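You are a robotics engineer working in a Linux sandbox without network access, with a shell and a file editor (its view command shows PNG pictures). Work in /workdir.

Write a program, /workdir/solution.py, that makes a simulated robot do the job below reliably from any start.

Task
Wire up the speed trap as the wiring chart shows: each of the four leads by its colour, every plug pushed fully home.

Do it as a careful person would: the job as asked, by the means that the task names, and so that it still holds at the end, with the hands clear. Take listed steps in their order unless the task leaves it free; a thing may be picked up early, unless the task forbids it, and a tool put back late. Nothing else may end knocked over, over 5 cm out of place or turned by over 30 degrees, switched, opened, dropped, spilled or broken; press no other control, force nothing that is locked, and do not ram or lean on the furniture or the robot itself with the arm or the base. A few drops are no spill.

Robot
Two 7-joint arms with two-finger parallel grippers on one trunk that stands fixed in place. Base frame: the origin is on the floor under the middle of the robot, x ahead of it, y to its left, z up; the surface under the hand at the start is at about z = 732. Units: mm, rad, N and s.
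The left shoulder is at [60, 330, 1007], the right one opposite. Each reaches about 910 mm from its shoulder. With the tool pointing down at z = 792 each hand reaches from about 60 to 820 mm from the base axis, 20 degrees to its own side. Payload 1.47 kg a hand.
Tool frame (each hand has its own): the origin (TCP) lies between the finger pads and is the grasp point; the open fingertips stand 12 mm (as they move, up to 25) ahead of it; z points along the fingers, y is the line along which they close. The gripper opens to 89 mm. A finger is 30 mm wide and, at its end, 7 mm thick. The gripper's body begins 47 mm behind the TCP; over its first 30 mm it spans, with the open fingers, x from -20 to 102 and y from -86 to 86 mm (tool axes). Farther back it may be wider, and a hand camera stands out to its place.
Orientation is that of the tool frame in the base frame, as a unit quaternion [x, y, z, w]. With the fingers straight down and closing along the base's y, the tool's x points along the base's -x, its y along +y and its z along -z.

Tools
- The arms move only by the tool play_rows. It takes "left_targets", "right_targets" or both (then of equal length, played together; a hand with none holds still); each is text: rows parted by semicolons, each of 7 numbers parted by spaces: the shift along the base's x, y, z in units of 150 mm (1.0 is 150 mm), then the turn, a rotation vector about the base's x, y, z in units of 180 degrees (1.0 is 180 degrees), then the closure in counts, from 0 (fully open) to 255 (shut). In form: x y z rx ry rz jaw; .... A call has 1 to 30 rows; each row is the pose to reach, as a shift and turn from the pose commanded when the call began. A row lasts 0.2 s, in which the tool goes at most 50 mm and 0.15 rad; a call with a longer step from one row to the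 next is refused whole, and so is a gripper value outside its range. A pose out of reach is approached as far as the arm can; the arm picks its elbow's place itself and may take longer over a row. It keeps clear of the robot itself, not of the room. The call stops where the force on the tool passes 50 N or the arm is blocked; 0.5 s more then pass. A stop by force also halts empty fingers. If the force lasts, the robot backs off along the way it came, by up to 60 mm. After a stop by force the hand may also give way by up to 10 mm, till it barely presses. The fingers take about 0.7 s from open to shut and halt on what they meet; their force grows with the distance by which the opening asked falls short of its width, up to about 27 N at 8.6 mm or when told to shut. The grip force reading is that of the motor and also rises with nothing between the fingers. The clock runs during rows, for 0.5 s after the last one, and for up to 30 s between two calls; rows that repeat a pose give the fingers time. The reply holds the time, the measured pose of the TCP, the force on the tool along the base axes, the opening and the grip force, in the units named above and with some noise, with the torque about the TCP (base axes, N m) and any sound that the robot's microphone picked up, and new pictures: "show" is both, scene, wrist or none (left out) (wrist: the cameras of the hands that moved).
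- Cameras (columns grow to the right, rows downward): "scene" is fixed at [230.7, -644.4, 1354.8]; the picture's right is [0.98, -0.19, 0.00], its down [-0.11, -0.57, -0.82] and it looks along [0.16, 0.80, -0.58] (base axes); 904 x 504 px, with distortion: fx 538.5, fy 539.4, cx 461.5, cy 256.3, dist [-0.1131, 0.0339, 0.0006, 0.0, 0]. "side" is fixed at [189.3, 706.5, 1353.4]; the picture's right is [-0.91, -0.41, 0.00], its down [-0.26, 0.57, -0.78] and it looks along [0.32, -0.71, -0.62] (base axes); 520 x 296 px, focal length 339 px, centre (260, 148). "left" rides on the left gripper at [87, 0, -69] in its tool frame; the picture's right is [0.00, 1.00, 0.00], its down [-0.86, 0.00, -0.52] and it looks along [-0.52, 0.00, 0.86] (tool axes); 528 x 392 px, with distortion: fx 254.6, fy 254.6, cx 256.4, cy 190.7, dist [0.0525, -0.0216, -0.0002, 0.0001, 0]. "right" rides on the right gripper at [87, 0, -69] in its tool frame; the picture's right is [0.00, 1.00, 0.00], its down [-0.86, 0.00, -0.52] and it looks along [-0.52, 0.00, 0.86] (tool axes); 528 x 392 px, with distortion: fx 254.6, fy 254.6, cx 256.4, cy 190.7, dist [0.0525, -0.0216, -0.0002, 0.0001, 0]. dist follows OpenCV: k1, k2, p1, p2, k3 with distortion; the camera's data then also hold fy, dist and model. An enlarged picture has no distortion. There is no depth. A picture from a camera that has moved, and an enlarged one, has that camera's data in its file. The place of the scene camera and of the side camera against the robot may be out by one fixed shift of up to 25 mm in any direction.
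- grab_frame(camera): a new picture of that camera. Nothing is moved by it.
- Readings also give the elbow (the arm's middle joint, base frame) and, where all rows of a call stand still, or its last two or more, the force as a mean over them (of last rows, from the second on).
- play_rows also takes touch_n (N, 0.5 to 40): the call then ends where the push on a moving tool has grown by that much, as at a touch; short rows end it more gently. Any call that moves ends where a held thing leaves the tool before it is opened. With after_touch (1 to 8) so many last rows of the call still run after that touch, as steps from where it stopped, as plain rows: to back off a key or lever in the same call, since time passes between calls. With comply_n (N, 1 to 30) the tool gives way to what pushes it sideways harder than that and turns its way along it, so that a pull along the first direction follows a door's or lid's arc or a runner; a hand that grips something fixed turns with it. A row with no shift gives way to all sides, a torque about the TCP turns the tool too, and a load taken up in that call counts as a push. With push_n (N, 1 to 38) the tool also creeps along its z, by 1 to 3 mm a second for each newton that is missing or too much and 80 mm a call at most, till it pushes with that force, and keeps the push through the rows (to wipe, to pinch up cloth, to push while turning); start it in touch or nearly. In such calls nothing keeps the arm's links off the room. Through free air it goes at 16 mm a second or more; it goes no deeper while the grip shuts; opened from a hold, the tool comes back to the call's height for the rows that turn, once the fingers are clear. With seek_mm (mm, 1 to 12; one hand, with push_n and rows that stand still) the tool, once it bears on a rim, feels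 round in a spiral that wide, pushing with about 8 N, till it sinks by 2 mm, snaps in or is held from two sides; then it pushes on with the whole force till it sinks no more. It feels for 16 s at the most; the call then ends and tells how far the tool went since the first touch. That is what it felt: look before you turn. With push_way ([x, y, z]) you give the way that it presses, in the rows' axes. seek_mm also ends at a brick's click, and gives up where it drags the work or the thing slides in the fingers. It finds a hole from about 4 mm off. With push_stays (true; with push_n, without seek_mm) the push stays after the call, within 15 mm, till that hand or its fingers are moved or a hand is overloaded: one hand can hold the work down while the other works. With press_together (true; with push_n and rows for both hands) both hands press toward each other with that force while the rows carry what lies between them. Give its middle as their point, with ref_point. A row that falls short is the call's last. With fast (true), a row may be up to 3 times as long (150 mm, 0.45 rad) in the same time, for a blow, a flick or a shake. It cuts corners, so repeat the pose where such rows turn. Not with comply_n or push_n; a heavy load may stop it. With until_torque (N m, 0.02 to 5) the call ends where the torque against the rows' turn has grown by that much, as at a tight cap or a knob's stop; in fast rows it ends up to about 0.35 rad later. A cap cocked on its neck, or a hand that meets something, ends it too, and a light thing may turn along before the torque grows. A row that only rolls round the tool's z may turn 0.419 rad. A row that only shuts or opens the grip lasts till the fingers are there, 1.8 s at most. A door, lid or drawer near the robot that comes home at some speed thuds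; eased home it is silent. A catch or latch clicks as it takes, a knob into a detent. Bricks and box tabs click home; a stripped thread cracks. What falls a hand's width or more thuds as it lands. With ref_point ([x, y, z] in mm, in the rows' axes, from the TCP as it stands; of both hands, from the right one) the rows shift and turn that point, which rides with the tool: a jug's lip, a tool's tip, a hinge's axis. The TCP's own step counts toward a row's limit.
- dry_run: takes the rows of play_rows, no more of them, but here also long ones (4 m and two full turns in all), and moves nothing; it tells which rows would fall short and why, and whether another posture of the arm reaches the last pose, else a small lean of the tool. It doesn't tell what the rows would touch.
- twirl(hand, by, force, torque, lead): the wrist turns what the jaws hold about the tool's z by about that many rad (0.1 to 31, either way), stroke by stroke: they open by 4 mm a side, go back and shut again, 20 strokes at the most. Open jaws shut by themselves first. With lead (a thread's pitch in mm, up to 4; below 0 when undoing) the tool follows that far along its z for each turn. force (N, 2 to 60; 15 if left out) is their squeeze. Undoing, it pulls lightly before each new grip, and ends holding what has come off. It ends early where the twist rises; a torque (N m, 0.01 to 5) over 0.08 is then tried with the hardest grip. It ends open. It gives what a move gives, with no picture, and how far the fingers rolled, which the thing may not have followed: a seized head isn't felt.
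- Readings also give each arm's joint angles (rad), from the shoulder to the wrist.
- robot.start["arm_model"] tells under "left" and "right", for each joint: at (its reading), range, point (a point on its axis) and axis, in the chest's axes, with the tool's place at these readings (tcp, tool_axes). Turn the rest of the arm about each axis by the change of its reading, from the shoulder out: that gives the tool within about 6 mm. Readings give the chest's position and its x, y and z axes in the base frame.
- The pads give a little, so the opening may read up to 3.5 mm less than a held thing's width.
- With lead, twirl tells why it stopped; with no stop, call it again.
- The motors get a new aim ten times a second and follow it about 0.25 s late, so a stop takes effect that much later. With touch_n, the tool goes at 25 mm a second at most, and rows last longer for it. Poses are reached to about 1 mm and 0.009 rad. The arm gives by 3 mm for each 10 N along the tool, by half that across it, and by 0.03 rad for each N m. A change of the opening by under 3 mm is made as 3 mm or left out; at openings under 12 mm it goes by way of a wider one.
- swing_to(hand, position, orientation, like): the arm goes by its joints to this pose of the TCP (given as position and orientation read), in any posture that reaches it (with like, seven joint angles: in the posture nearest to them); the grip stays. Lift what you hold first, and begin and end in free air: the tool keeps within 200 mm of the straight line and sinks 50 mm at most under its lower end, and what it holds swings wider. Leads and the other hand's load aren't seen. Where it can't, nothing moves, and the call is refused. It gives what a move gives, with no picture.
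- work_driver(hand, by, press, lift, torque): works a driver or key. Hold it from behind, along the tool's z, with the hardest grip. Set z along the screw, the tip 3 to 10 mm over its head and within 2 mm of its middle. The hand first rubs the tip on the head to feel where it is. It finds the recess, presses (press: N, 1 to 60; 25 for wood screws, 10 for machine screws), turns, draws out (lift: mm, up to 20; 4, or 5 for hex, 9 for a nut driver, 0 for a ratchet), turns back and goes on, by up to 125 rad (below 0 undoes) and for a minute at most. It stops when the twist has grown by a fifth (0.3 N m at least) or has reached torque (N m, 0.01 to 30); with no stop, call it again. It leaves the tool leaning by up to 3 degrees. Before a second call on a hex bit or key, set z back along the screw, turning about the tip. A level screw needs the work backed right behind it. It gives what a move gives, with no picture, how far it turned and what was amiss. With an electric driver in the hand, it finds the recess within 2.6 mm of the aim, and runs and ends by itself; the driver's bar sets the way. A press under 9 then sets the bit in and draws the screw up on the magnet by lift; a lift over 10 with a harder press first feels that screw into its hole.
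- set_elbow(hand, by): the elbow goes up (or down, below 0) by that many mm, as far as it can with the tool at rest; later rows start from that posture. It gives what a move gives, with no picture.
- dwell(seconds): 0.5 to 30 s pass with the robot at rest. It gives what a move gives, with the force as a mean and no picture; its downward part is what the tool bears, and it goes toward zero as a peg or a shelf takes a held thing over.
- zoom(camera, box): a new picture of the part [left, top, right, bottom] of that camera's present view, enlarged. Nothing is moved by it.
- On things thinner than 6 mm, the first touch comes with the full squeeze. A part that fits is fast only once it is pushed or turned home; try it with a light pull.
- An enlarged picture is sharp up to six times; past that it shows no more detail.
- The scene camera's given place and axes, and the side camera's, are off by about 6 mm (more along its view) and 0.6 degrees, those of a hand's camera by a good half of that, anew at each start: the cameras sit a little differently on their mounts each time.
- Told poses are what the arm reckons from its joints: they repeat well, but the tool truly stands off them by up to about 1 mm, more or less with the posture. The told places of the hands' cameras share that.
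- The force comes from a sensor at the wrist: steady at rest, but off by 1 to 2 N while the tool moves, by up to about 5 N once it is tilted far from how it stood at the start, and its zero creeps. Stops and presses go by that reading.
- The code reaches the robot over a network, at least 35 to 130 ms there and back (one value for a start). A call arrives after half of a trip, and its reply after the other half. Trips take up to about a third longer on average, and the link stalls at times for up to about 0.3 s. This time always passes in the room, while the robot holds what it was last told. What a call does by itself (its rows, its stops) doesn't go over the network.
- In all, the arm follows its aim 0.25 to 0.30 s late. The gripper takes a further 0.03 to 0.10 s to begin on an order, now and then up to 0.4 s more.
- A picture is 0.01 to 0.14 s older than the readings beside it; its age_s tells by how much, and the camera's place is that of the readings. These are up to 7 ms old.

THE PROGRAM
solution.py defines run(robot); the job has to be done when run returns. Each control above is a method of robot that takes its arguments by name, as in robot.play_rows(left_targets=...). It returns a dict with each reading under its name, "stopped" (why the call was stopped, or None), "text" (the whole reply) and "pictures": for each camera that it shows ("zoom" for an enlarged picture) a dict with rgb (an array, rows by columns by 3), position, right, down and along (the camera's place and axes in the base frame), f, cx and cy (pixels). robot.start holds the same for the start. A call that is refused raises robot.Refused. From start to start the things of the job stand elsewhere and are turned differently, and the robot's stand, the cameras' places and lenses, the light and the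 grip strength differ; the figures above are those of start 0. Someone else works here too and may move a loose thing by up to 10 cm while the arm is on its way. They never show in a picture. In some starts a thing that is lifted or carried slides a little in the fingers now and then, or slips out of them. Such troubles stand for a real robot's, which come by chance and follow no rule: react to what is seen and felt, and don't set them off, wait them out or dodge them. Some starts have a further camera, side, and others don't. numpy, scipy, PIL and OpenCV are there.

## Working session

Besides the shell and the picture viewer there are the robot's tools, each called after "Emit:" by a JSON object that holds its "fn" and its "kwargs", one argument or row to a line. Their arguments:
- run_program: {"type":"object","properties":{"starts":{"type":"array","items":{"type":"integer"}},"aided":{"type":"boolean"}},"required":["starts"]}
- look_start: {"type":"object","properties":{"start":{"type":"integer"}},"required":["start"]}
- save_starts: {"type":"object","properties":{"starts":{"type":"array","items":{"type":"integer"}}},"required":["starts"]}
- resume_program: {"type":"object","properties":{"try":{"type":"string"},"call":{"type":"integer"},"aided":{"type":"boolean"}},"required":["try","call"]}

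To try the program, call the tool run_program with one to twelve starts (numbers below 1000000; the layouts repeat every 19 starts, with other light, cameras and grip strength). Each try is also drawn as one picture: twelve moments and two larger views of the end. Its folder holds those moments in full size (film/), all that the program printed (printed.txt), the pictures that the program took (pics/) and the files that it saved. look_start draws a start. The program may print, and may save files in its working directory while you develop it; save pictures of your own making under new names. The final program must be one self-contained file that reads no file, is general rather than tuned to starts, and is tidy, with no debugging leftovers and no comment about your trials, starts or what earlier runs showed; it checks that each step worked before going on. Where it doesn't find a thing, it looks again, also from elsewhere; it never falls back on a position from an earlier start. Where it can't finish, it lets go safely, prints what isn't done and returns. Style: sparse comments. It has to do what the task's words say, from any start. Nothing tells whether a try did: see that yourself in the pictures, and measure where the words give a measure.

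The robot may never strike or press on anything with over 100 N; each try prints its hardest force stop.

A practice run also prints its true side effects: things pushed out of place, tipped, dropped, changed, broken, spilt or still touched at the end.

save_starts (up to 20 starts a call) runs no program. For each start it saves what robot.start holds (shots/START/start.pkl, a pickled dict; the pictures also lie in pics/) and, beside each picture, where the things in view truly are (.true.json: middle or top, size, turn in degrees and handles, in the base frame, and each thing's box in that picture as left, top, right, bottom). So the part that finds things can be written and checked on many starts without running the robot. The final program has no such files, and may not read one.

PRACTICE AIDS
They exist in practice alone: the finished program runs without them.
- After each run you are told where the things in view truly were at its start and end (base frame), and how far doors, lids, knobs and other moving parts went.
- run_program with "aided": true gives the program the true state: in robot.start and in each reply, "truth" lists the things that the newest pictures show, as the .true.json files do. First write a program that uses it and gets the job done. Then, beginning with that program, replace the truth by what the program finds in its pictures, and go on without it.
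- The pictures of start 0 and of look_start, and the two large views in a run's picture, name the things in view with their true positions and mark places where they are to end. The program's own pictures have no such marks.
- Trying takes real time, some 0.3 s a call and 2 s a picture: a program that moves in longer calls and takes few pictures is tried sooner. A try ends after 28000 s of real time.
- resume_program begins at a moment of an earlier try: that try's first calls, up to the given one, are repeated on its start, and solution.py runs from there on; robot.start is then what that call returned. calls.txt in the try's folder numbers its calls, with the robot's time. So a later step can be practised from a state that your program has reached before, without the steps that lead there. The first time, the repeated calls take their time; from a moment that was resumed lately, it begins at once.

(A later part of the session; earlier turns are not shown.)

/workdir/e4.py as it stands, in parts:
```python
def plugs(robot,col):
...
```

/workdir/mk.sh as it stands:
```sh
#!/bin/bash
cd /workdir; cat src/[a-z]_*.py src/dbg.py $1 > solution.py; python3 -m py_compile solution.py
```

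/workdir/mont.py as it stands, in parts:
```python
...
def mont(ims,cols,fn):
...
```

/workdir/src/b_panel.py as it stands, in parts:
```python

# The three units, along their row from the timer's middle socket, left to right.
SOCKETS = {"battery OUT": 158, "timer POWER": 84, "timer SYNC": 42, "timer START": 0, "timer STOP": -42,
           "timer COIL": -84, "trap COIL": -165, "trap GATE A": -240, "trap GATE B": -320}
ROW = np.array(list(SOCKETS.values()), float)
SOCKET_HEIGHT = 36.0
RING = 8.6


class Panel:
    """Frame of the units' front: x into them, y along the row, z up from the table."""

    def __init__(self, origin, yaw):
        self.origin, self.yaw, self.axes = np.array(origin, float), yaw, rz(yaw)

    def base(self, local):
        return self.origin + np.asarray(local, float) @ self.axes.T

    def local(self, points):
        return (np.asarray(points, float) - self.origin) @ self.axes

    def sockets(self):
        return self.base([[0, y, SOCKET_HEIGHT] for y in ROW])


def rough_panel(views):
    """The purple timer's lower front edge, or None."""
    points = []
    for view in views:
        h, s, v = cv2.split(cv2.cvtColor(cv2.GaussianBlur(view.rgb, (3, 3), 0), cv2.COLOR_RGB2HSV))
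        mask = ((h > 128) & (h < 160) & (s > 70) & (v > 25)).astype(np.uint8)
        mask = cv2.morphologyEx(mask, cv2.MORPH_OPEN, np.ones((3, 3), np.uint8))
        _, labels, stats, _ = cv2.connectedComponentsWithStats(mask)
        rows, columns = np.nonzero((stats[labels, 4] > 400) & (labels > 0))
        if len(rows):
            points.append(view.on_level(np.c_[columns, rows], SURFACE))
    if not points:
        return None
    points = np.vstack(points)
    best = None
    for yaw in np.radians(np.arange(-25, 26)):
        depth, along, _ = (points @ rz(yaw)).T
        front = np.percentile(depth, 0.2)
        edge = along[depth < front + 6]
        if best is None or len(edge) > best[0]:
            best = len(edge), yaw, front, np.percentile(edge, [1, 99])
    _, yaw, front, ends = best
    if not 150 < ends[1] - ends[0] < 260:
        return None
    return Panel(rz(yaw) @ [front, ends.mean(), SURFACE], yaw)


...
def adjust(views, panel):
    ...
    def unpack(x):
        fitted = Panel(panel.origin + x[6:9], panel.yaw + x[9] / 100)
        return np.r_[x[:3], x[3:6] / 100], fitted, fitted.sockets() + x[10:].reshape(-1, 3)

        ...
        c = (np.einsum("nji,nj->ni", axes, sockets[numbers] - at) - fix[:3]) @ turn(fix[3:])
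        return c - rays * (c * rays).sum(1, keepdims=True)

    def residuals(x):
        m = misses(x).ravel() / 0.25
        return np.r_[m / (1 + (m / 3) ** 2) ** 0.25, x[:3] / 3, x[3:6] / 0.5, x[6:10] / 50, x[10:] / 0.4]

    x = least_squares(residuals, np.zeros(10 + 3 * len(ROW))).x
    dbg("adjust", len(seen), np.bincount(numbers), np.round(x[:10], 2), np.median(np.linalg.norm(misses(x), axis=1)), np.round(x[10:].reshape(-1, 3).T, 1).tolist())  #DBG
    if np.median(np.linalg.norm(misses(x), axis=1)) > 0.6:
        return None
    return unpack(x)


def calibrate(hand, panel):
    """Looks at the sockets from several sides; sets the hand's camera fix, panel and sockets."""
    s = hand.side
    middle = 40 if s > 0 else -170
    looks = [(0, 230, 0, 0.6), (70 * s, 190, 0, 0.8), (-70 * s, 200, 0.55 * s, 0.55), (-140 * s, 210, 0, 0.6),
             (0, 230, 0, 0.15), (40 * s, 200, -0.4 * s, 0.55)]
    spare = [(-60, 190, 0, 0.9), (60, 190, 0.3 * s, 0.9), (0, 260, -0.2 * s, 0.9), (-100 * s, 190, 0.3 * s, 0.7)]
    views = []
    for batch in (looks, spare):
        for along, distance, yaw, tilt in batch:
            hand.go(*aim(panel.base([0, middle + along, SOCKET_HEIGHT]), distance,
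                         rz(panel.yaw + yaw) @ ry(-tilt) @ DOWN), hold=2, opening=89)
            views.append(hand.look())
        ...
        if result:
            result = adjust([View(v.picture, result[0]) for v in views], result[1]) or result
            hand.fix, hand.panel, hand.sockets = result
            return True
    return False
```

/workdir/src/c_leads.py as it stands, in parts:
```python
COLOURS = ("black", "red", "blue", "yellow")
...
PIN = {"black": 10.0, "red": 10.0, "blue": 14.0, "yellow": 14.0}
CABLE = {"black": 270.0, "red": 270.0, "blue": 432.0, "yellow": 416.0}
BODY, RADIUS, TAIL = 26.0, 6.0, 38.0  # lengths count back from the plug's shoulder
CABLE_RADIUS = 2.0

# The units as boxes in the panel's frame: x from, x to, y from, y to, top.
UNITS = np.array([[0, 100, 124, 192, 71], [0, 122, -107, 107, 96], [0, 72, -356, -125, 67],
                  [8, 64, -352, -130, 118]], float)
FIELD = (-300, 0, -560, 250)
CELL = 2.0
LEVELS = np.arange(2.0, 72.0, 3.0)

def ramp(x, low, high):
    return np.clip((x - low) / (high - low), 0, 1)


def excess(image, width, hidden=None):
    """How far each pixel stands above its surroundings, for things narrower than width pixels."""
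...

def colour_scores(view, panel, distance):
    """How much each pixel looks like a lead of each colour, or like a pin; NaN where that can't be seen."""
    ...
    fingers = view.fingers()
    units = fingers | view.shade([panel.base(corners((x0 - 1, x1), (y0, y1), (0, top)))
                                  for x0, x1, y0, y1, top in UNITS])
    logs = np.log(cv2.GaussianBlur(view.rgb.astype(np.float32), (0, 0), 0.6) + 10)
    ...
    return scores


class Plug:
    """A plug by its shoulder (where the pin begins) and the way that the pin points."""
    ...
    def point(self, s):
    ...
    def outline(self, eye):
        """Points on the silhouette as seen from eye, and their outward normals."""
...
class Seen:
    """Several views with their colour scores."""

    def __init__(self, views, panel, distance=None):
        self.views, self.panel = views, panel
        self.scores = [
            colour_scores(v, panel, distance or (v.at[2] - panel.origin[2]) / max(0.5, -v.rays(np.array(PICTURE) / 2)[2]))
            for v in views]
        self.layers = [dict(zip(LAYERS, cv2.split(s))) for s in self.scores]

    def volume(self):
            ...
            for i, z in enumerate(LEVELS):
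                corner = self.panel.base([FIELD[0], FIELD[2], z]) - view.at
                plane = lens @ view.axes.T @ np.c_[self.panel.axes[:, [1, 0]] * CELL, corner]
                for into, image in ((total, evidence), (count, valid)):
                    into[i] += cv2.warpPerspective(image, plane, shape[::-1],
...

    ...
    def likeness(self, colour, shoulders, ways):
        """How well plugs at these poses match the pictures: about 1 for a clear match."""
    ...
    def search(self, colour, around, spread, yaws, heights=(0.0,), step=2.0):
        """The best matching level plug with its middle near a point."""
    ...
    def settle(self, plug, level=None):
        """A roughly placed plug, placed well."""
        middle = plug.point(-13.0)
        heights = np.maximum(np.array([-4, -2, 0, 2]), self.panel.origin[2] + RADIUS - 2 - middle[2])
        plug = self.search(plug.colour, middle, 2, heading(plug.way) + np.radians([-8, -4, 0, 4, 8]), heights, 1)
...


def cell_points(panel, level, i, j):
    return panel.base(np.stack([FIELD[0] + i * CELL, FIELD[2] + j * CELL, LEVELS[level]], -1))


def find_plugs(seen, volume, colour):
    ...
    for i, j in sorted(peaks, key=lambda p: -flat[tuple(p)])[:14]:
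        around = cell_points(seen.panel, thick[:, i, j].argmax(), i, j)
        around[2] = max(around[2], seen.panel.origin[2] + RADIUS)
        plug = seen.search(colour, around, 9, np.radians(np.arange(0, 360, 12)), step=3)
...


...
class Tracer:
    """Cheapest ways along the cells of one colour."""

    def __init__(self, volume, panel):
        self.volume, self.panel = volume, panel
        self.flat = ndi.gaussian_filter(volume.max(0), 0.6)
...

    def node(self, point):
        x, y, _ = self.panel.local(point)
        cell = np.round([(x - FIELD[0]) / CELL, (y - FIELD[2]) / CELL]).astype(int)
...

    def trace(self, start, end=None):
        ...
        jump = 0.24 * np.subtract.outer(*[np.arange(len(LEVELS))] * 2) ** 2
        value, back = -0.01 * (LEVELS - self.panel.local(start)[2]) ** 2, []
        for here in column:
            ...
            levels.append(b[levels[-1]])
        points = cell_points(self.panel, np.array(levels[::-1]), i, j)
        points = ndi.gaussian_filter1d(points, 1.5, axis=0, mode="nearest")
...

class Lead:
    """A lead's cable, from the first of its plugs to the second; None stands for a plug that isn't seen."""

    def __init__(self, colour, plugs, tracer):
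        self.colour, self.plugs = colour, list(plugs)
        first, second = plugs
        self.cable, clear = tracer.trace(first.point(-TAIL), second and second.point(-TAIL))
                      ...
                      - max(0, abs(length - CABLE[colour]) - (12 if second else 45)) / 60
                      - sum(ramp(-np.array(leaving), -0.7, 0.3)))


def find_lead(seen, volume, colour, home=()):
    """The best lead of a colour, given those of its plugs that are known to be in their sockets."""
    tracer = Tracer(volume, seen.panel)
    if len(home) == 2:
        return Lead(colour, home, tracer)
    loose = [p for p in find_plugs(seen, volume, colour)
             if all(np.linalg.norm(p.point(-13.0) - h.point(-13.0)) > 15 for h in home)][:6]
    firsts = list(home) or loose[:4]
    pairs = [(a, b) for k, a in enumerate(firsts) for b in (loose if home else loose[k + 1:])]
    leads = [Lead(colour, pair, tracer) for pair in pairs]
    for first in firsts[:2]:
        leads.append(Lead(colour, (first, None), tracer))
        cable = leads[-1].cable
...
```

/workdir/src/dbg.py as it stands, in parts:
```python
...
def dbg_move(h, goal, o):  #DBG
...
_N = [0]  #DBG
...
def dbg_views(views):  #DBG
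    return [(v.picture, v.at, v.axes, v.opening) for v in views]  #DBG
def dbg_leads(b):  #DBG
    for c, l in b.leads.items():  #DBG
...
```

View /workdir/v/a.png

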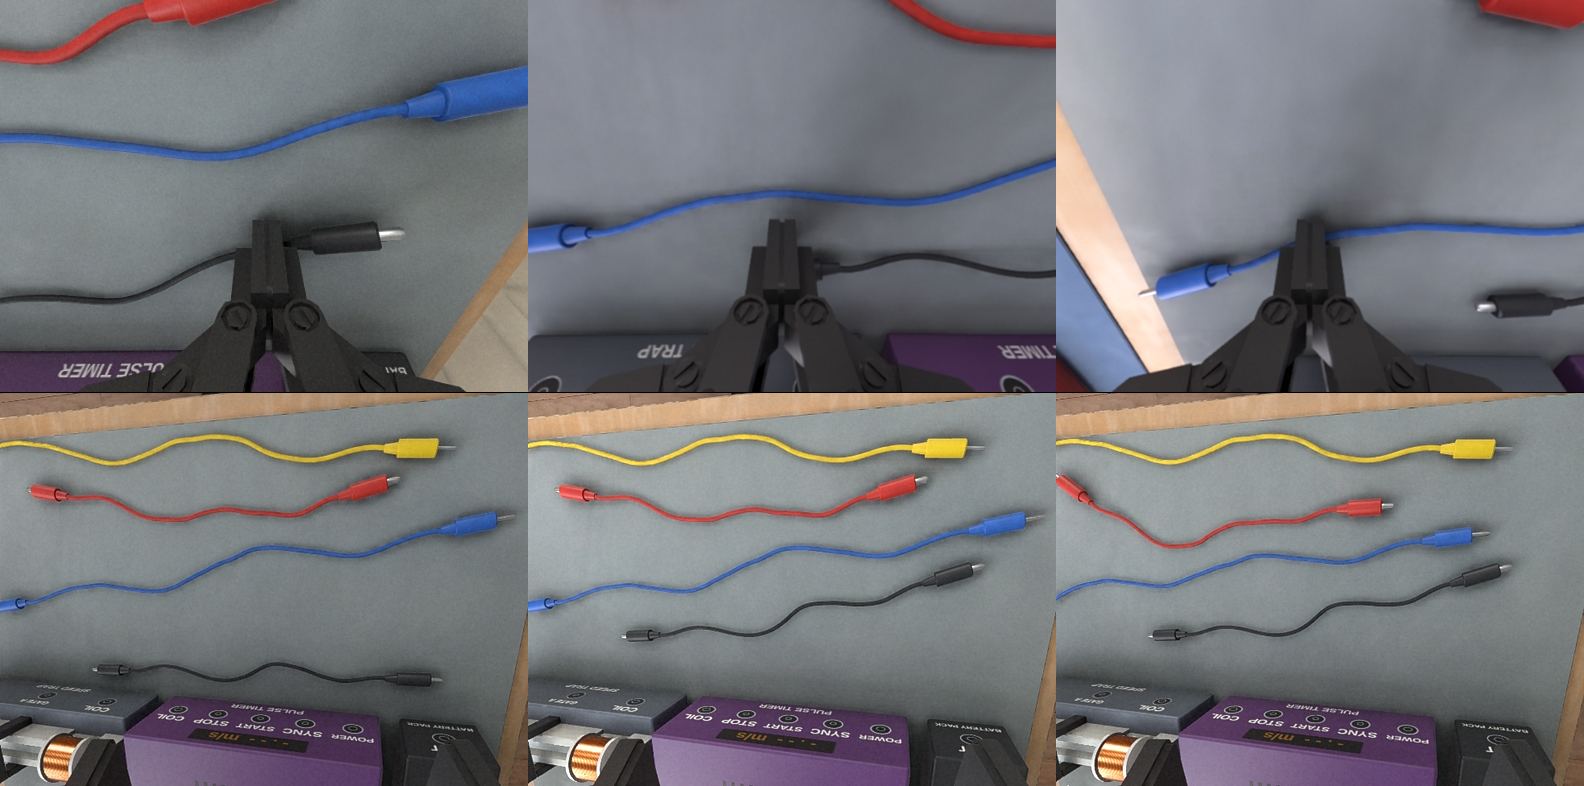

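```bash
cd /workdir && cp -r src src_old1 && cat > src/a_core.py <<'E'
"""Wires up the speed trap.

The hand cameras find the sockets and leads. A plug that can't be gripped is first slid free with the
fingertips; then it is gripped from above, carried to its socket and pushed home.
"""
import cv2
import numpy as np
from scipy import ndimage as ndi
from scipy.optimize import least_squares
from scipy.sparse import coo_matrix
from scipy.sparse.csgraph import dijkstra
from scipy.spatial.transform import Rotation

X, Y, UP = np.eye(3)
DOWN = np.diag([-1.0, 1.0, -1.0])
SURFACE = 732.0

# The hand camera in the tool frame, as built.
MOUNT_AT = np.array([86.7, 0.0, -69.5])
MOUNT_AXES = np.array([[0.0, -0.8558, -0.5173], [1.0, 0.0, 0.0], [0.0, -0.5173, 0.8558]])
PICTURE = np.array([528, 392])


class Trouble(Exception):
    """A step didn't work out."""


def turn(vector):
    return Rotation.from_rotvec(vector).as_matrix()


def rx(angle):
    return turn(angle * X)


def ry(angle):
    return turn(angle * Y)


def rz(angle):
    return turn(angle * UP)


def unit(v):
    return v / np.maximum(np.linalg.norm(v, axis=-1, keepdims=True), 1e-9)


def heading(v):
    return float(np.arctan2(v[1], v[0]))


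def angle_between(a, b):
    return Rotation.from_matrix(a @ b.T).magnitude()


def between(a, b, share):
    """The pose that share of the way from a to b."""
    spin = Rotation.from_matrix(b[1] @ a[1].T).as_rotvec()
    return a[0] + share * (b[0] - a[0]), turn(share * spin) @ a[1]


def ramp(x, low, high):
    return np.clip((x - low) / (high - low), 0, 1)


def corners(xs, ys, zs):
    return np.array([[x, y, z] for x in xs for y in ys for z in zs], float)


def at_height(point, z):
    return np.array([point[0], point[1], z], float)


def counts(opening):
    """Closure count for an opening in mm."""
    return int(round(np.interp(opening, [0, 6, 12, 18.9, 26.1, 36.9, 54, 88.8],
                               [255, 240, 220, 200, 180, 150, 100, 0])))


def tips(opening):
    """How far the fingertips stand ahead of the TCP."""
    return np.sqrt(60 ** 2 - (opening / 2 - 7) ** 2) - 35


class Frame:
    """An upright frame, given in the base frame."""

    def __init__(self, origin=(0, 0, 0), yaw=0.0):
        self.origin, self.yaw, self.axes = np.array(origin, float), yaw, rz(yaw)

    def base(self, local):
        return self.origin + np.asarray(local, float) @ self.axes.T

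    def local(self, points):
        return (np.asarray(points, float) - self.origin) @ self.axes


class View:
    """A hand camera's picture, placed in a frame; fix is a shift and a turn of the camera in its own axes."""

    def __init__(self, picture, frame=Frame(), fix=np.zeros(6), opening=89.0):
        self.picture, self.rgb, self.opening = picture, picture["rgb"], opening
        u, _, v = np.linalg.svd(np.array([picture[k] for k in ("right", "down", "along")], float).T)
        self.told_axes = frame.axes.T @ u @ v
        self.told_at = frame.local(picture["position"])
        self.at = self.told_at + self.told_axes @ fix[:3]
        self.axes = self.told_axes @ turn(fix[3:])
        self.f = np.array([picture["f"], picture.get("fy", picture["f"])], float)
        self.centre = np.array([picture["cx"], picture["cy"]], float)
        self.dist = np.array(picture.get("dist", np.zeros(5)), float)

    def project(self, points):
        c = (np.asarray(points, float) - self.at) @ self.axes
        depth = np.maximum(c[..., 2], 1e-3)
        x, y = c[..., 0] / depth, c[..., 1] / depth
        r = x * x + y * y
        if self.dist.any():
            k1, k2, p1, p2, k3 = self.dist
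            g = 1 + r * (k1 + r * (k2 + r * k3))
            x, y = x * g + 2 * p1 * x * y + p2 * (r + 2 * x * x), y * g + p1 * (r + 2 * y * y) + 2 * p2 * x * y
        uv = np.stack([x, y], -1) * self.f + self.centre
        return np.where((r > 2.2)[..., None], -1e4, uv)

    def rays(self, uv):
        uv = np.asarray(uv, float)
        n = cv2.undistortPoints(((uv - self.centre) / self.f).reshape(-1, 1, 2), np.eye(3), self.dist)
        n = n.reshape(uv.shape)
        return unit(np.concatenate([n, np.ones_like(n[..., :1])], -1) @ self.axes.T)

    def on_level(self, uv, z):
        d = self.rays(uv)
        return self.at + d * ((z - self.at[2]) / np.minimum(d[..., 2], -1e-3))[..., None]

    def shade(self, solids):
        """The pixels that convex solids, given by their corners, cover."""
        mask = np.zeros(self.rgb.shape[:2], np.uint8)
        for points in solids:
            c = (points - self.at) @ self.axes
            uv = c[:, :2] / np.maximum(c[:, 2:], 10) * self.f + self.centre
            cv2.fillConvexPoly(mask, cv2.convexHull(np.round(uv).astype(np.int32)), 1)
        return mask > 0

    def fingers(self, margin=1.5):
        """The pixels that the camera's own fingers cover."""
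        axes, inner, tip = self.told_axes @ MOUNT_AXES.T, self.opening / 2, tips(self.opening)
        parts = [corners((-16 - margin, 16 + margin), (s * (inner - margin), s * (inner + thick + margin)), zs)
                 for s in (1, -1) for thick, zs in ((7, (tip + margin, tip - 12)), (14, (tip - 11, tip - 50)))]
        return self.shade([self.told_at + (p - MOUNT_AT) @ axes.T for p in parts])

    def sample(self, image, points, outside=0.0):
        """Values of an image at a 2-D array of points."""
        uv = self.project(points).astype(np.float32)
        return cv2.remap(image, uv[..., 0], uv[..., 1], cv2.INTER_LINEAR,
                         borderMode=cv2.BORDER_CONSTANT, borderValue=(outside,) * 4)


class Hand:
    """An arm with its camera. Poses and forces are in its frame: the units' frame, once it has seen them."""

    def __init__(self, robot, name):
        self.robot, self.name = robot, name
        self.side = 1 if name == "left" else -1
        self.jaw = 0
        self.frame, self.fix, self.sockets = Frame(), np.zeros(6), None
        self.lens = robot.start["pictures"][name]
        self.offsets = []
        self.read(robot.start)
        self.match(self.lens)

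    def read(self, reply):
        get = lambda key: reply[f"{self.name}_{key}"]
        self.told_at = np.array(get("position"), float)
        self.told_axes = Rotation.from_quat(get("orientation")).as_matrix()
        self.told_force = np.array(reply.get(f"{self.name}_mean force", get("contact_force")), float)
        self.opening = float(get("gripper_width"))
        self.squeeze = float(get("finger_force"))
        self.joints = np.array(get("joint angles"), float)  #DBG

    def match(self, picture):
        """Ties the pose readings to the camera's place, by which everything is measured."""
        view = View(picture)
        self.offsets.append(self.told_at - view.at + view.axes @ MOUNT_AXES.T @ MOUNT_AT)
        self.bias = np.median(self.offsets, axis=0)

    @property
    def at(self):
        return self.frame.local(self.told_at - self.bias)

    @property
    def axes(self):
        return self.frame.axes.T @ self.told_axes

    @property
    def force(self):
        return self.told_force @ self.frame.axes

    def look(self):
        picture = self.robot.grab_frame(camera=self.name)["pictures"][self.name]
        self.match(picture)
        return View(picture, self.frame, self.fix, self.opening)

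    def zoom(self, box):
        picture = self.robot.zoom(camera=self.name, box=[int(round(b)) for b in box])["pictures"]["zoom"]
        return View(picture, self.frame, self.fix, self.opening)

    def zoom_on(self, point, times):
        right, down, along = (self.told_axes @ MOUNT_AXES).T
        place = self.told_at - self.bias + self.told_axes @ MOUNT_AT
        camera = View({**self.lens, "position": place, "right": right, "down": down, "along": along},
                      self.frame, self.fix)
        half = PICTURE / times / 2
        uv = np.clip(camera.project(point), half, PICTURE - half)
        return self.zoom(np.r_[uv - half, uv + half])

    def rows(self, poses):
        steps = [np.r_[self.frame.axes @ (at - self.at) / 150,
                       self.frame.axes @ Rotation.from_matrix(axes @ self.axes.T).as_rotvec() / np.pi]
                 for at, axes in poses]
        return ";".join(" ".join(f"{v:.6f}" for v in step) + f" {self.jaw}" for step in steps)

    def can_reach(self, poses):
        reply = self.robot.dry_run(**{f"{self.name}_targets": self.rows(poses)})
        dbg("    dry", self.name, np.round(poses[-1][0]), {k: v for k, v in reply.items() if "short" in k})  #DBG
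        return not reply.get(f"{self.name} hand would fall short")

    def go(self, at=None, axes=None, **options):
        return move({self: (self.at if at is None else at, self.axes if axes is None else axes)}, **options)

    def reach(self, at, axes=None, **options):
        """As go, but the pose has to be reached."""
        axes = self.axes if axes is None else axes
        self.go(at, axes, **options)
        self.expect(at, axes)

    def expect(self, at, axes):
        if np.linalg.norm(at - self.at) > 6 or angle_between(axes, self.axes) > 0.06:
            raise Trouble(f"the {self.name} hand fell short")


def move(goals, step=45.0, spin=0.14, hold=0, opening=None, **options):
    """Moves one or both hands straight to their poses and returns the last reply."""
    starts = {h: (h.at, h.axes) for h in goals}
    n = max(1, *(int(np.ceil(max(np.linalg.norm(at - h.at) / step, angle_between(axes, h.axes) / spin)))
                 for h, (at, axes) in goals.items()))
    shares = [min(k / n, 1.0) for k in range(1, n + hold + 1)]
    for first in range(0, len(shares), 28):
        targets = {}
        for h, goal in goals.items():
            if opening is not None:
                h.jaw = counts(opening)
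            targets[f"{h.name}_targets"] = h.rows([between(starts[h], goal, s) for s in shares[first:first + 28]])
        reply = next(iter(goals)).robot.play_rows(**targets, **options)
        for h in goals:
            h.read(reply)
            dbg_move(h, goals[h], reply)  #DBG
        if reply["stopped"]:
            break
    return reply


def aim(target, distance, axes, row=150):
    """The tool pose with these axes whose camera sees the target at that distance and picture row."""
    ray = axes @ MOUNT_AXES @ unit(np.array([0.0, (row - 191) / 255, 1.0]))
    return target - distance * ray - axes @ MOUNT_AT, axes
E
python3 - <<'E'
s=open('src/b_panel.py').read()
a=s.index('class Panel:'); b=s.index('def rough_panel')
s=s[:a]+s[b:]
s=s.replace('''# The three units, along their row from the timer's middle socket, left to right.
''','''# The units' frame has its origin on the table under the timer's middle socket, x into the units
# and y along their row.
''')
s=s.replace('''SOCKET_HEIGHT = 36.0
''','''SOCKET_HEIGHT = 36.0
HOLES = corners([0], ROW, [SOCKET_HEIGHT])
''')
s=s.replace("Panel(","Frame(").replace("fitted.sockets() + x[10:].reshape(-1, 3)","fitted.base(HOLES) + x[10:].reshape(-1, 3)")
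s=s.replace("View(v.picture, result[0])","View(v.picture, fix=result[0])")
s=s.replace('''            hand.fix, hand.panel, hand.sockets = result
''','''            hand.fix, hand.frame, sockets = result
            hand.sockets = dict(zip(SOCKETS, hand.frame.local(sockets)))
''').replace("camera fix, panel and sockets","camera fix, frame and sockets")
s=s.replace(", np.round(x[10:].reshape(-1, 3).T, 1).tolist())",")")
open('src/b_panel.py','w').write(s)
s=open('src/c_leads.py').read()
s=s.replace('''def ramp(x, low, high):
    return np.clip((x - low) / (high - low), 0, 1)


''','')
s=s.replace("in the panel's frame","in their frame")
s=s.replace("def colour_scores(view, panel, distance)","def colour_scores(view, distance)")
s=s.replace('''    units = fingers | view.shade([panel.base(corners((x0 - 1, x1), (y0, y1), (0, top)))
                                  for x0, x1, y0, y1, top in UNITS])''','''    units = fingers | view.shade([corners((x0 - 1, x1), (y0, y1), (0, top)) for x0, x1, y0, y1, top in UNITS])''')
s=s.replace('''    def __init__(self, views, panel, distance=None):
        self.views, self.panel = views, panel
        self.scores = [
            colour_scores(v, panel, distance or (v.at[2] - panel.origin[2]) / max(0.5, -v.rays(np.array(PICTURE) / 2)[2]))
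            for v in views]
''','''    def __init__(self, views, middle):
        self.views = views
        self.scores = [colour_scores(v, (middle - v.at) @ v.axes[:, 2]) for v in views]
''')
s=s.replace('"""Several views with their colour scores."""','"""Several views of the place around middle, with their colour scores."""')
s=s.replace('''                corner = self.panel.base([FIELD[0], FIELD[2], z]) - view.at
                plane = lens @ view.axes.T @ np.c_[self.panel.axes[:, [1, 0]] * CELL, corner]
''','''                plane = lens @ view.axes.T @ np.c_[Y * CELL, X * CELL, [FIELD[0], FIELD[2], z] - view.at]
''')
s=s.replace("self.panel.origin[2] + RADIUS","RADIUS").replace("seen.panel.origin[2] + RADIUS","RADIUS")
s=s.replace('''def cell_points(panel, level, i, j):
    return panel.base(np.stack([FIELD[0] + i * CELL, FIELD[2] + j * CELL, LEVELS[level]], -1))''','''def cell_points(level, i, j):
    return np.stack([FIELD[0] + i * CELL, FIELD[2] + j * CELL, LEVELS[level]], -1)''')
s=s.replace("cell_points(seen.panel, ","cell_points(").replace("cell_points(self.panel, ","cell_points(")
s=s.replace('''    def __init__(self, volume, panel):
        self.volume, self.panel = volume, panel''','''    def __init__(self, volume):
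        self.volume = volume''').replace("Tracer(volume, seen.panel)","Tracer(volume)")
s=s.replace("x, y, _ = self.panel.local(point)","x, y, _ = point").replace("self.panel.local(start)[2]","start[2]")
s=s.replace("np.maximum(cable[end - 1] + 30 * way, [-1e3, -1e3, RADIUS])","at_height(cable[end - 1] + 30 * way, max(RADIUS, cable[end - 1, 2]))")
s=s.replace('''        self.colour, self.plugs = colour, list(plugs)
''','''        self.colour, self.plugs, self.homed = colour, list(plugs), homed
''').replace("def __init__(self, colour, plugs, tracer):","def __init__(self, colour, plugs, tracer, homed):")
s=s.replace('''second; None stands for a plug that isn't seen."""''','''second; None stands for a plug that isn't seen.

    The first homed plugs are in their sockets.
    """''')
s=s.replace(", tracer)",", tracer, len(home))")
s=s.replace('''                      - sum(ramp(-np.array(leaving), -0.7, 0.3)))
''','''                      - sum(ramp(-np.array(leaving), -0.7, 0.3)))

    def cable_from(self, k):
        return self.cable[::-1] if k else self.cable

    def balls(self, without=None):
        """The lead as balls (x, y, z, radius); without: a plug to leave out with the cable next to it."""
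        cable = self.cable if without is None else self.cable_from(without)[12:]
        balls = [np.c_[cable, np.full(len(cable), CABLE_RADIUS)]]
        for k, plug in enumerate(self.plugs):
            if plug and k != without:
                s = np.array([-36, -32, -28, -22, -18, -13, -8, -4, 3, 6, PIN[self.colour] - 2])
                balls.append(np.c_[plug.point(s), [3, 4, 4.5] + [RADIUS] * 5 + [2.5] * 3])
        return np.vstack(balls)
''')
open('src/c_leads.py','w').write(s)
print('panel' in s)
E
cat > src/d_room.py <<'E'


GRIP_BACK = 23.0  # from the TCP to the held plug's shoulder
GRIP_DEPTH = 19.5  # from the TCP to the held plug's axis
GRIP_OPENING = 20.0
TIPS = 25.0
KEEP_IN = (-250, -5, -465, 195)  # where on the table a lead may be slid to


def gripper_points(opening):
    """Points all over the gripper's outside, in the tool frame."""
    tip, half, knuckle = tips(opening), opening / 2, 53 + 0.38 * opening
    slices = [(t, -16, 16, half + thick) for t, thick in ((0, 7), (11, 7), (13, 13), (29, 13), (45, 15))]
    slices += [(t, -18, 18, np.interp(t, [45, 66], [half + 15, knuckle])) for t in (52, 59, 66)]
    slices += [(73, -20, 35, knuckle), (85, -20, 35, knuckle), (97, -20, 35, 52), (107, -55, 35, 35), (88, 35, 102, 25)]
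    return np.vstack([corners(np.linspace(x0, x1, 3), np.linspace(-y, y, 5), [tip - t]) for t, x0, x1, y in slices])


def unit_room(at, axes, opening):
    """The gap between the gripper and the units, for one or many places of the TCP."""
    points = np.asarray(at)[..., None, None, :] + (gripper_points(opening) @ axes.T)[:, None]
    low, high = np.c_[UNITS[:, [0, 2]], np.full(len(UNITS), -100)], UNITS[:, [1, 3, 4]]
    return box_gap(np.maximum(low - points, points - high)).min((-1, -2))


def box_gap(outside):
    return np.linalg.norm(np.maximum(outside, 0), axis=-1) + np.minimum(outside.max(-1), 0)


def finger_room(at, axes, opening, balls):
    """The gap between balls and fingers that come straight down, for one or many places of the TCP."""
    p = (balls[:, :3] - np.asarray(at)[..., None, :]) @ axes
    above = tips(opening) - p[..., 2]
    outer = opening / 2 + np.interp(above, [11, 13, 45, 66], [7, 13, 15, 53])
    return (box_gap(np.stack([abs(p[..., 0]) - 16, abs(p[..., 1]) - outer, -above], -1)) - balls[:, 3]).min(-1)


def grip_pose(plug):
    """The tool pose that grips a plug from above."""
    axes = rz(heading(plug.way)) @ DOWN
    middle = plug.point(-13.0)
    return middle + axes[:, 0] * (GRIP_BACK - 13) + GRIP_DEPTH * UP, axes


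def behind_loop(at, socket, loops):
    """Whether a finished loop stands between places and the socket, so that the cable would hook it."""
    at = np.asarray(at)[..., None, :]
    return ((abs(loops[:, 0] - at[..., 0]) < 8) & ((loops[:, 1] - at[..., 1]) * (loops[:, 1] - socket[1]) < 0)).any(-1)


def inside_bounds(points):
    return ((points[..., 0] > KEEP_IN[0]) & (points[..., 0] < KEEP_IN[1])
            & (points[..., 1] > KEEP_IN[2]) & (points[..., 1] < KEEP_IN[3]))


class End:
    """A loose plug of a lead, its socket and what is in its way."""

    def __init__(self, lead, k, socket, leads):
        self.lead, self.k, self.socket, self.plug = lead, k, socket, lead.plugs[k]
        self.hole = HOLES[list(SOCKETS).index(socket)]
        others = [l for l in leads if l is not lead]
        self.foreign = np.vstack([l.balls() for l in others] + [[[1e3, 0, 0, 0]]])
        self.balls = np.vstack([self.foreign, lead.balls(without=k)])
        self.loops = np.vstack([l.cable for l in others if l.homed == 2 and CABLE[l.colour] < 300] + [[[1e3, 0, 0]]])
        self.at, self.axes = grip_pose(self.plug)

    def room(self, at=None, balls=None):
        """How much room to spare the gripper has to take the plug where it is, or with the TCP at other places."""
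        at = self.at if at is None else at
        room = np.minimum(unit_room(at, self.axes, GRIP_OPENING) - 3,
                          finger_room(at, self.axes, GRIP_OPENING, self.balls if balls is None else balls) - 1.5)
        return np.where(behind_loop(at, self.hole, self.loops), np.minimum(room, -10), room)

    def slides(self):
        """Ways to slide the plug free as (cost, pressed point, tool axes, path of shifts), best first."""
        cable = self.lead.cable_from(self.k)
        way = unit(self.plug.way * [1, 1, 0])
        side = np.cross(UP, way)
        angles, lengths = (a.ravel() for a in np.meshgrid(np.radians(np.arange(0, 360, 15)), [15, 28, 42, 58, 75, 95, 120]))
        shifts = lengths[:, None] * np.c_[np.cos(angles), np.sin(angles), 0 * angles]
        low = self.foreign[self.foreign[:, 2] < 13]
        high = np.vstack([self.foreign[self.foreign[:, 2] >= 13], [[1e3, 0, 0, 0]]])
        options = []
        for i in [4, 7, 11, 15, 20, 26, 33, 41, 50, 60, 72]:
            if i > len(cable) - 5 or cable[i, 2] > 24:
                continue
            tangent = unit((cable[i - 3] - cable[i + 3]) * [1, 1, 0])
            along, across = shifts @ tangent, shifts @ np.cross(UP, tangent)
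            pulled = np.minimum(along, 0) - (np.hypot(across, 70) - 70) * ramp(i, 15, 40)
            moved = (np.outer(pulled + np.maximum(along, 0) * (1 - ramp(i, 15, 40)), way)
                     + np.outer(across * np.interp(i, [8, 25, 45], [1.0, 0.7, 0]), side))
            middles = self.plug.point(-13.0) + moved
            swept = self.plug.point(-13.0) + moved[:, None] * np.linspace(0.15, 1, 8)[:, None]
            offset = low[:, :3] - swept[:, :, None]
            shoved = ((abs(offset @ way + 6) < 24) & (abs(offset @ side) < 6 + low[:, 3])).any(1)
            shoves = shoved.any(1) & (abs(moved @ side) > 10)
            room = self.room(self.at + moved, self.foreign)
            far = cable[-1] + np.outer(np.minimum(along, 0) * 0.7, tangent)
            fine = inside_bounds(middles + 24 * way) & inside_bounds(cable[i] + shifts)
            if self.lead.homed:
                fine &= np.linalg.norm(cable[i] + shifts - cable[-1], axis=1) < 3 * (len(cable) - i) - 15
            else:
                fine &= inside_bounds(far - 45 * tangent) | (along > -8)
            cost = (0.12 * lengths + 0.15 * i + 12 * shoves + 3 * np.maximum(12 - room, 0)
                    + 0.1 * np.maximum(along, 0) + 0.25 * np.maximum(-190 - middles[:, 0], 0))
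            for yaw in {0.0, (heading(tangent) + np.pi / 2 + np.pi / 2) % np.pi - np.pi / 2}:
                for lean, aside in ((0, 0), (0, -6), (0.1, -6)):
                    axes = ry(-lean) @ rz(yaw) @ DOWN
                    at = at_height(cable[i], 3.0) + aside * X - TIPS * axes[:, 2]
                    if unit_room(at, axes, 0) > 3:
                        break
                else:
                    continue
                free = finger_room(at, axes, 0, self.foreign)
                if finger_room(at, axes, 0, high) < 1:
                    continue
                for n in np.argsort(cost + 1e3 * ~fine)[:12]:
                    path = [shifts[n]]
                    if shoves[n]:
                        path.insert(0, shifts[n] + 25 * np.sign(moved[n] @ side) * side)
                    places = at + np.vstack([np.outer(np.linspace(0, 1, 12), p) for p in path])
                    if (fine[n] and inside_bounds(places).all() and unit_room(places, axes, 0).min() > 3
                            and finger_room(places, axes, 0, high).min() > -3):
                        options.append((cost[n] + 4 * np.clip(3 - free, 0, 8) + 2 * abs(yaw), at, axes, path))
                        break
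        return sorted(options, key=lambda o: o[0])
E
cat > src/e_bench.py <<'E'


WIRING = {"black": ("battery OUT", "timer POWER"), "red": ("timer COIL", "trap COIL"),
          "yellow": ("timer START", "trap GATE A"), "blue": ("timer STOP", "trap GATE B")}
# From the short loops outward, so that few plugs end up under a finished lead.
STAGES = (("battery OUT", "timer POWER"), ("trap COIL", "timer COIL"), ("trap GATE A", "trap GATE B"),
          ("timer STOP", "timer START"))
COLOUR_OF = {socket: colour for colour, pair in WIRING.items() for socket in pair}
HOVER = 165.0  # TCP height at which the fingers clear the units
CARRY = 85.0


class Bench:
    """The two hands and what is known of the leads."""

    def __init__(self, robot):
        self.robot = robot
        self.hands = [Hand(robot, "left"), Hand(robot, "right")]
        self.leads = {}
        self.home = set()
        self.blocked = {socket: 0 for socket in COLOUR_OF}
        self.slid = {socket: [] for socket in COLOUR_OF}

    def other(self, hand):
        return self.hands[hand is self.hands[0]]

    def parking(self, hand):
        return hand.frame.local([320, hand.side * 440, 1020]), hand.frame.axes.T @ rz(0.4 * hand.side) @ DOWN

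    def approach(self, hand, at, axes, opening):
        """Brings one hand to a pose over the table while the other makes room."""
        other = self.other(hand)
        if abs(at[1] - other.at[1]) < 230:
            other.go(*self.parking(other))
        while angle_between(axes, hand.axes) > 2.4:
            hand.go(axes=rz(1.5 * hand.side) @ hand.axes)
        hand.jaw = counts(opening)
        move({hand: (at, axes), other: self.parking(other)}, hold=1)
        hand.expect(at, axes)

    def find_units(self):
        rough = rough_panel([View(h.lens) for h in self.hands])
        for hand in self.hands:
            other = self.other(hand)
            other.go(*self.parking(other))
            if not calibrate(hand, rough):
                return False
        self.hands[1].go(*self.parking(self.hands[1]))
        return True

    def plugged(self, colour):
        return [Plug(colour, [0, SOCKETS[s], SOCKET_HEIGHT], X, 1.0) for s in WIRING[colour] if s in self.home]

    def survey(self):
        views = []
        for back, aside in ((290, 10), (150, 90), (60, -20)):
            goals = {}
            for hand in self.hands:
                target = np.array([-140, -150 + hand.side * 150, 0])
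                sight = target - [-back, target[1] + hand.side * aside, 345]
                axes = (rx(np.arctan2(sight[1], np.hypot(sight[0], sight[2])))
                        @ ry(0.272 - np.arctan2(sight[0], -sight[2])) @ DOWN)
                goals[hand] = aim(target, np.linalg.norm(sight), axes, row=120)
            move(goals, hold=2, opening=89)
            views += [hand.zoom([76, 0, 436, 270]) for hand in self.hands]
        dbg_save("survey", views=dbg_views(views), home=self.home)  #DBG
        seen = Seen(views, np.array([-140, -150, 0]))
        volume = seen.volume()
        leads = {c: find_lead(seen, volume[..., k], c, self.plugged(c)) for k, c in enumerate(COLOURS)}
        self.leads = {c: lead for c, lead in leads.items() if lead}
        dbg_leads(self, seen)  #DBG

    def end_for(self, socket):
        """The loose plug that is to go into a socket, or None if it isn't seen."""
        lead = self.leads.get(COLOUR_OF[socket])
        if lead is None:
            return None
        side = 1 if WIRING[lead.colour][0] == socket else -1
        k = 1 if lead.homed else int(side * (lead.cable[-1, 1] - lead.cable[0, 1]) > 0)
        return lead.plugs[k] and End(lead, k, socket, self.leads.values())

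    def hand_for(self, end):
        """A hand that can take the plug to its socket, or None."""
        yaw = heading(end.plug.way)
        for hand in self.hands[::1 if WIRING[end.lead.colour][0] == end.socket else -1]:
            twist = (hand.side * yaw + 1.0) % (2 * np.pi) - 1.0
            over = at_height(end.at, HOVER)
            poses = [(over, rz(hand.side * twist / 2) @ DOWN), (over, end.axes), (end.at, end.axes),
                     (end.hole + [-GRIP_BACK, 0, GRIP_DEPTH], DOWN)]
            if twist < 3.0 and hand.can_reach(poses):
                return hand
        return None

    def close_look(self, hand, end):
        """The plug, measured again from close by; the hand ends over it."""
        middle = end.plug.point(-13.0)
        side = end.axes[:, 1] * (1 if end.axes[:2, 1] @ (np.array([-120, -100]) - middle[:2]) > 0 else -1)
        self.approach(hand, at_height(end.at, HOVER) + 75 * side, end.axes, GRIP_OPENING)
        views = [hand.zoom_on(middle, 3.5)]
        hand.reach(at_height(end.at, max(CARRY, end.at[2] + 45)), end.axes, hold=2)
        views.append(hand.zoom_on(middle, 3))
        dbg_save("close", views=dbg_views(views), plug=vars(end.plug))  #DBG
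        seen = Seen(views, middle)
        colour = end.plug.colour
        plug = seen.search(colour, middle, 4, heading(end.plug.way) + np.radians(np.arange(-9, 10, 3)), step=1)
        plug = seen.settle(plug, level=RADIUS if middle[2] < 9 else None)
        dbg("  close", np.round(plug.point(-13.0) - middle, 1), np.round(plug.point(-13.0), 1), np.round(plug.way, 2), round(plug.score, 2))  #DBG
        if plug.score < (0.45 if colour == "black" else 0.7):
            raise Trouble(f"the {colour} plug isn't where it was")
        return plug

    def pick(self, hand, end):
        plug = self.close_look(hand, end)
        at, axes = grip_pose(plug)
        if unit_room(at, axes, GRIP_OPENING) < 2:
            raise Trouble("the plug is too near the units")
        lying = plug.point(-13.0)[2] < RADIUS + 2
        hand.reach(at + 14 * UP, axes, step=25, hold=1)
        hand.go(at - (4 * UP if lying else 0), axes, step=2, touch_n=2.5)
        dbg("  touch", round(hand.at[2] - TIPS, 1), np.round(hand.at - at, 1))  #DBG
        if hand.at[2] > at[2] + 2.0:
            self.blocked[end.socket] += 1
            raise Trouble("something lies under the fingers")
        hand.go(hand.at + 0.5 * lying * UP)
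        hand.go(hold=3, opening=0)
        if not 10.5 < hand.opening < 13.5:
            self.blocked[end.socket] += hand.opening > 13
            raise Trouble("the fingers didn't close on the plug")
        self.put_back = hand.at, hand.axes

    def holding(self, hand):
        return 10 < hand.opening < 13.5

    def carry(self, hand, at, axes):
        hand.reach(at, axes, step=20, spin=0.1)
        if not self.holding(hand):
            raise Trouble("the plug slipped out")

    def insert(self, hand, end):
        colour = end.plug.colour
        seated = hand.sockets[end.socket] + [-GRIP_BACK, 0, GRIP_DEPTH]
        before = seated - (PIN[colour] + 5) * X
        self.carry(hand, at_height(hand.at, CARRY), hand.axes)
        self.carry(hand, at_height(before - 15 * X, CARRY), DOWN)
        hand.reach(before, DOWN, step=10, hold=2)
        view = hand.zoom_on(before + [GRIP_BACK - 6, 0, -GRIP_DEPTH], 4)
        dbg_save("held", views=dbg_views([view]), pose=(hand.at, hand.axes), colour=colour)  #DBG
        hand.go(seated + X, DOWN, step=1.5, touch_n=3)
        dbg("  contact", np.round(hand.at - seated, 1))  #DBG
        reply = hand.go(hold=9, push_n=26, push_way=list(hand.frame.axes[:, 0]), seek_mm=4)
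        dbg("  pushed", np.round(hand.at - seated, 1), reply["text"].replace("\n", " | ") if "snap" not in reply["text"] else "snap")  #DBG
        view = hand.zoom_on(seated + [GRIP_BACK - 6, 0, -GRIP_DEPTH], 4)  #DBG
        dbg_save("home", views=dbg_views([view]), pose=(hand.at, hand.axes), colour=colour)  #DBG
        if hand.at[0] < seated[0] - 2.5:
            hand.go(hand.at - 20 * X, step=5)
            raise Trouble("the plug didn't go home")
        self.home.add(end.socket)
        hand.go(hold=2, opening=GRIP_OPENING)
        hand.go(hand.at + 30 * UP - X, step=10)

    def let_go(self, hand):
        """Lays a held plug back where it was taken, and lifts the hand clear."""
        if hand.jaw == counts(0) and hand.opening > 2:
            if hand.at[2] > 45:
                at, axes = self.put_back
                hand.go(at_height(hand.at, CARRY), step=20)
                hand.go(at_height(at, CARRY), axes, step=20, spin=0.1)
                hand.go(at + 20 * UP, axes, step=20)
                hand.go(at, axes, step=3, touch_n=3)
            hand.go(hold=2, opening=hand.opening + 8)
        hand.go(at_height(hand.at, max(hand.at[2], 200)), step=30)

    def plug_in(self, hand, end):
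        try:
            self.pick(hand, end)
            self.insert(hand, end)
        finally:
            self.let_go(hand)

    def slide(self, end):
        """Presses on the cable with shut fingertips and slides the plug to a better place."""
        tried = self.slid[end.socket]
        options = sorted(end.slides(), key=lambda o: o[0] + 10 * sum(
            np.linalg.norm(o[1] - at) < 12 and np.linalg.norm(o[3][-1] - shift) < 25 for at, shift in tried))
        for cost, at, axes, path in options[:5]:
            poses = [(at_height(at, HOVER), axes), (at, axes)] + [(at + shift, axes) for shift in path]
            hands = sorted(self.hands, key=lambda h: -h.side * h.frame.base(at)[1])
            hand = next((h for h in hands if h.can_reach(poses)), None)
            if hand:
                break
        else:
            raise Trouble(f"no way to free the {end.plug.colour} plug")
        dbg("SLIDE", end.socket, hand.name, round(cost), np.round(at), np.round(path).tolist())  #DBG
        tried.append((at, path[-1]))
        self.blocked[end.socket] = 0
        try:
            self.approach(hand, at_height(at, HOVER), axes, 0)
            hand.reach(at + 22 * UP, axes, step=30, hold=1)
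            hand.go(at - 6 * UP, axes, step=2.5, touch_n=2.5)
            dbg("  touch", round(hand.at[2] - at[2], 1))  #DBG
            if not -2 < hand.at[2] - at[2] < 6:
                raise Trouble("the fingertips didn't land on the cable")
            for shift in path:
                hand.go(at_height(at + shift, hand.at[2]), axes, step=5, push_n=4, hold=1)
        finally:
            hand.go(hand.at + 25 * UP, step=12)
            hand.go(at_height(hand.at, 200))

    def step(self):
        """Does the next thing: plugs an end in, or makes room for that."""
        stage = next(s for s in STAGES if not self.home.issuperset(s))
        ends = [end for end in (self.end_for(s) for s in stage if s not in self.home) if end]
        if not ends:
            raise Trouble("no loose plug seen")
        for end in ends:
            dbg("  room", end.socket, round(float(end.room()), 1), self.blocked[end.socket])  #DBG
            hand = end.room() > 0 and not self.blocked[end.socket] and self.hand_for(end)
            if hand:
                dbg("PLUG", end.socket, hand.name)  #DBG
                return self.plug_in(hand, end)
        self.slide(min(ends, key=lambda e: len(self.slid[e.socket])))


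def run(robot):
    bench = Bench(robot)
    bench.find_units()
    for _ in range(22):
        bench.survey()
        if len(bench.home) == len(COLOUR_OF):
            break
        try:
            bench.step()
        except Trouble as trouble:
            dbg("TROUBLE", trouble)  #DBG
            pass
    print(sorted(set(COLOUR_OF) - bench.home))
E
rm src/d_bench.py
python3 - <<'E'
s=open('src/dbg.py').read()
a=s.index('def dbg_leads')
s=s[:a]+'''def dbg_leads(b, seen):  #DBG
    for c, l in b.leads.items():  #DBG
        dbg("  ", c, round(float(l.score), 1), len(l.cable) * 3, *[p and (("HOME", round(float(seen.likeness(c, p.shoulder[None], p.way[None])[0]), 2)) if k < l.homed else (np.round(p.point(-14.0)).astype(int).tolist(), round(np.degrees(heading(p.way))), round(p.score, 2))) for k, p in enumerate(l.plugs)])  #DBG
    pickle.dump({c: (l.cable, [p and vars(p) for p in l.plugs], l.homed) for c, l in b.leads.items()}, open(f"d{_N[0]:03d}_leads.pkl", "wb"))  #DBG
'''
s=s.replace("return [(v.picture, v.at, v.axes, v.opening) for v in views]","return [dict(vars(v)) for v in views]")
open('src/dbg.py','w').write(s)
E
cat > dev.py <<'E'
import glob,pickle,sys,time
for f in sorted(glob.glob('/workdir/src/[a-z]_*.py')): exec(compile(open(f).read(),f,'exec'))
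from mont import mont
def dbg(*a): pass
def dbg_save(*a,**k): pass
def load(f):
    d=pickle.load(open(glob.glob(f)[0],'rb'))
    if 'views' in d:
        out=[]
        for w in d['views']:
            if isinstance(w,dict): v=View.__new__(View); v.__dict__.update(w)
            else:
                P=Frame(*d['panel']); v=View(w[0],P); v.at=P.local(w[1]); v.axes=P.axes.T@w[2]
            out.append(v)
        d['views']=out
    if 'plug' in d: d['plug']=Plug(**d['plug'])
    return d
MID=np.array([-140,-150,0])
RGB={'black':(255,255,255),'red':(255,0,255),'blue':(0,255,255),'yellow':(0,255,0)}
def draw_plug(im,view,p,col=None):
    pts,n=p.outline(view.at)
    for u in view.project(pts): cv2.circle(im,(int(round(u[0]*8)),int(round(u[1]*8))),8,col or RGB[p.colour],-1,shift=3)
    cv2.circle(im,tuple(int(round(x)) for x in view.project(p.point(PIN[p.colour]))),2,(255,128,0),-1)
def scoreim(sc):
    return (np.clip(np.nan_to_num(sc[...,:4])@np.array([[.8,.8,.8],[.8,0,0],[0,.2,1],[.7,.6,0]]),0,1)*255).astype(np.uint8)
def top(views,z=4,mm=1.3):
    Xs,Ys=np.meshgrid(np.arange(10,-290,-mm),np.arange(240,-530,-mm),indexing='ij'); pts=np.stack([Xs,Ys,0*Xs+z],-1)
    a,b=(v.sample(v.rgb,pts) for v in views[4:6])
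    return np.where((Ys>-150)[...,None],a,b)
def toppx(p,mm=1.3): return int((240-p[1])/mm),int((10-p[0])/mm)
def leads_of(d):
    seen=Seen(d['views'],MID); V=seen.volume(); home=d.get('home',set())
    return seen,V,{c:find_lead(seen,V[...,k],c,[Plug(c,[0,SOCKETS[s],36],X,1.) for s in WIRING[c] if s in home]) for k,c in enumerate(COLOURS)}
E
cat > t5.py <<'E'
exec(open('dev.py').read())
from multiprocessing import Pool
def one(s):
    d=load(f'runs/008_start{s}/d001_survey.pkl'); seen,V,L=leads_of(d); im=top(d['views']).copy()
    b=Bench.__new__(Bench); b.leads=L; out=f'{s}: '
    for sock in COLOUR_OF:
        e=b.end_for(sock); r=float(e.room()); out+=f'{r:.0f} '
        if r<=0:
            t=time.time(); o=e.slides()
            if o:
                c,at,ax,path=o[0]; out+=f'(c{c:.0f} {time.time()-t:.1f}s) '; p=at
                cv2.circle(im,toppx(at),4,RGB[e.plug.colour],1)
                for sh in path: cv2.arrowedLine(im,toppx(p),toppx(at+sh),RGB[e.plug.colour],1); p=at+sh
            else: out+='(none) '
    print(out,flush=True); return im
if __name__=='__main__':
    cv2.setNumThreads(1)
    with Pool(2) as p: ims=p.map(one,(0,1,2,8,9,10,11,12,14,16,17,18))
    mont(ims,3,'v/a.png')
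E
OMP_NUM_THREADS=1 python3 t5.py
```

```text
False
0: -22 (c6 0.8s) 5 5 11 31 32 23 28 
2: 32 -7 (c25 0.8s) 14 12 -6 (c4 0.7s) 11 1 12 
1: 12 -6 (c27 0.5s) -4 (c14 0.5s) -10 (c5 0.6s) 24 -8 (c4 0.5s) -4 (c24 0.5s) 24 
8: -18 (c6 0.5s) -31 (c13 0.5s) 7 19 0 33 31 27 
9: -26 (c8 0.7s) -3 (c27 0.7s) -34 (c75 0.5s) 6 -3 (c8 0.7s) 31 31 -3 (c4 0.7s) 
11: 2 -26 (c45 0.7s) -6 (c4 0.7s) 27 22 21 19 25 
10: 18 -3 (c8 0.5s) -24 (c36 0.7s) -7 (c4 0.5s) 9 33 33 32 
12: 31 -5 (c4 0.8s) -23 (c22 0.8s) 3 31 21 16 32 
14: 15 -15 (c17 0.6s) -4 (c16 0.8s) -26 (c14 0.5s) 31 31 33 32 
17: 32 -28 (c41 0.6s) -24 (c46 0.5s) 32 32 32 -32 (c27 0.5s) -1 (c2 0.5s) 
16: -22 (c8 0.8s) -3 (c15 0.7s) -3 (c18 0.8s) -3 (c15 0.8s) 31 32 -32 (c20 0.6s) 16 
18: 4 -24 (c26 0.6s) 32 -18 (c8 0.7s) 32 32 -33 (c24 0.6s) 31 
```

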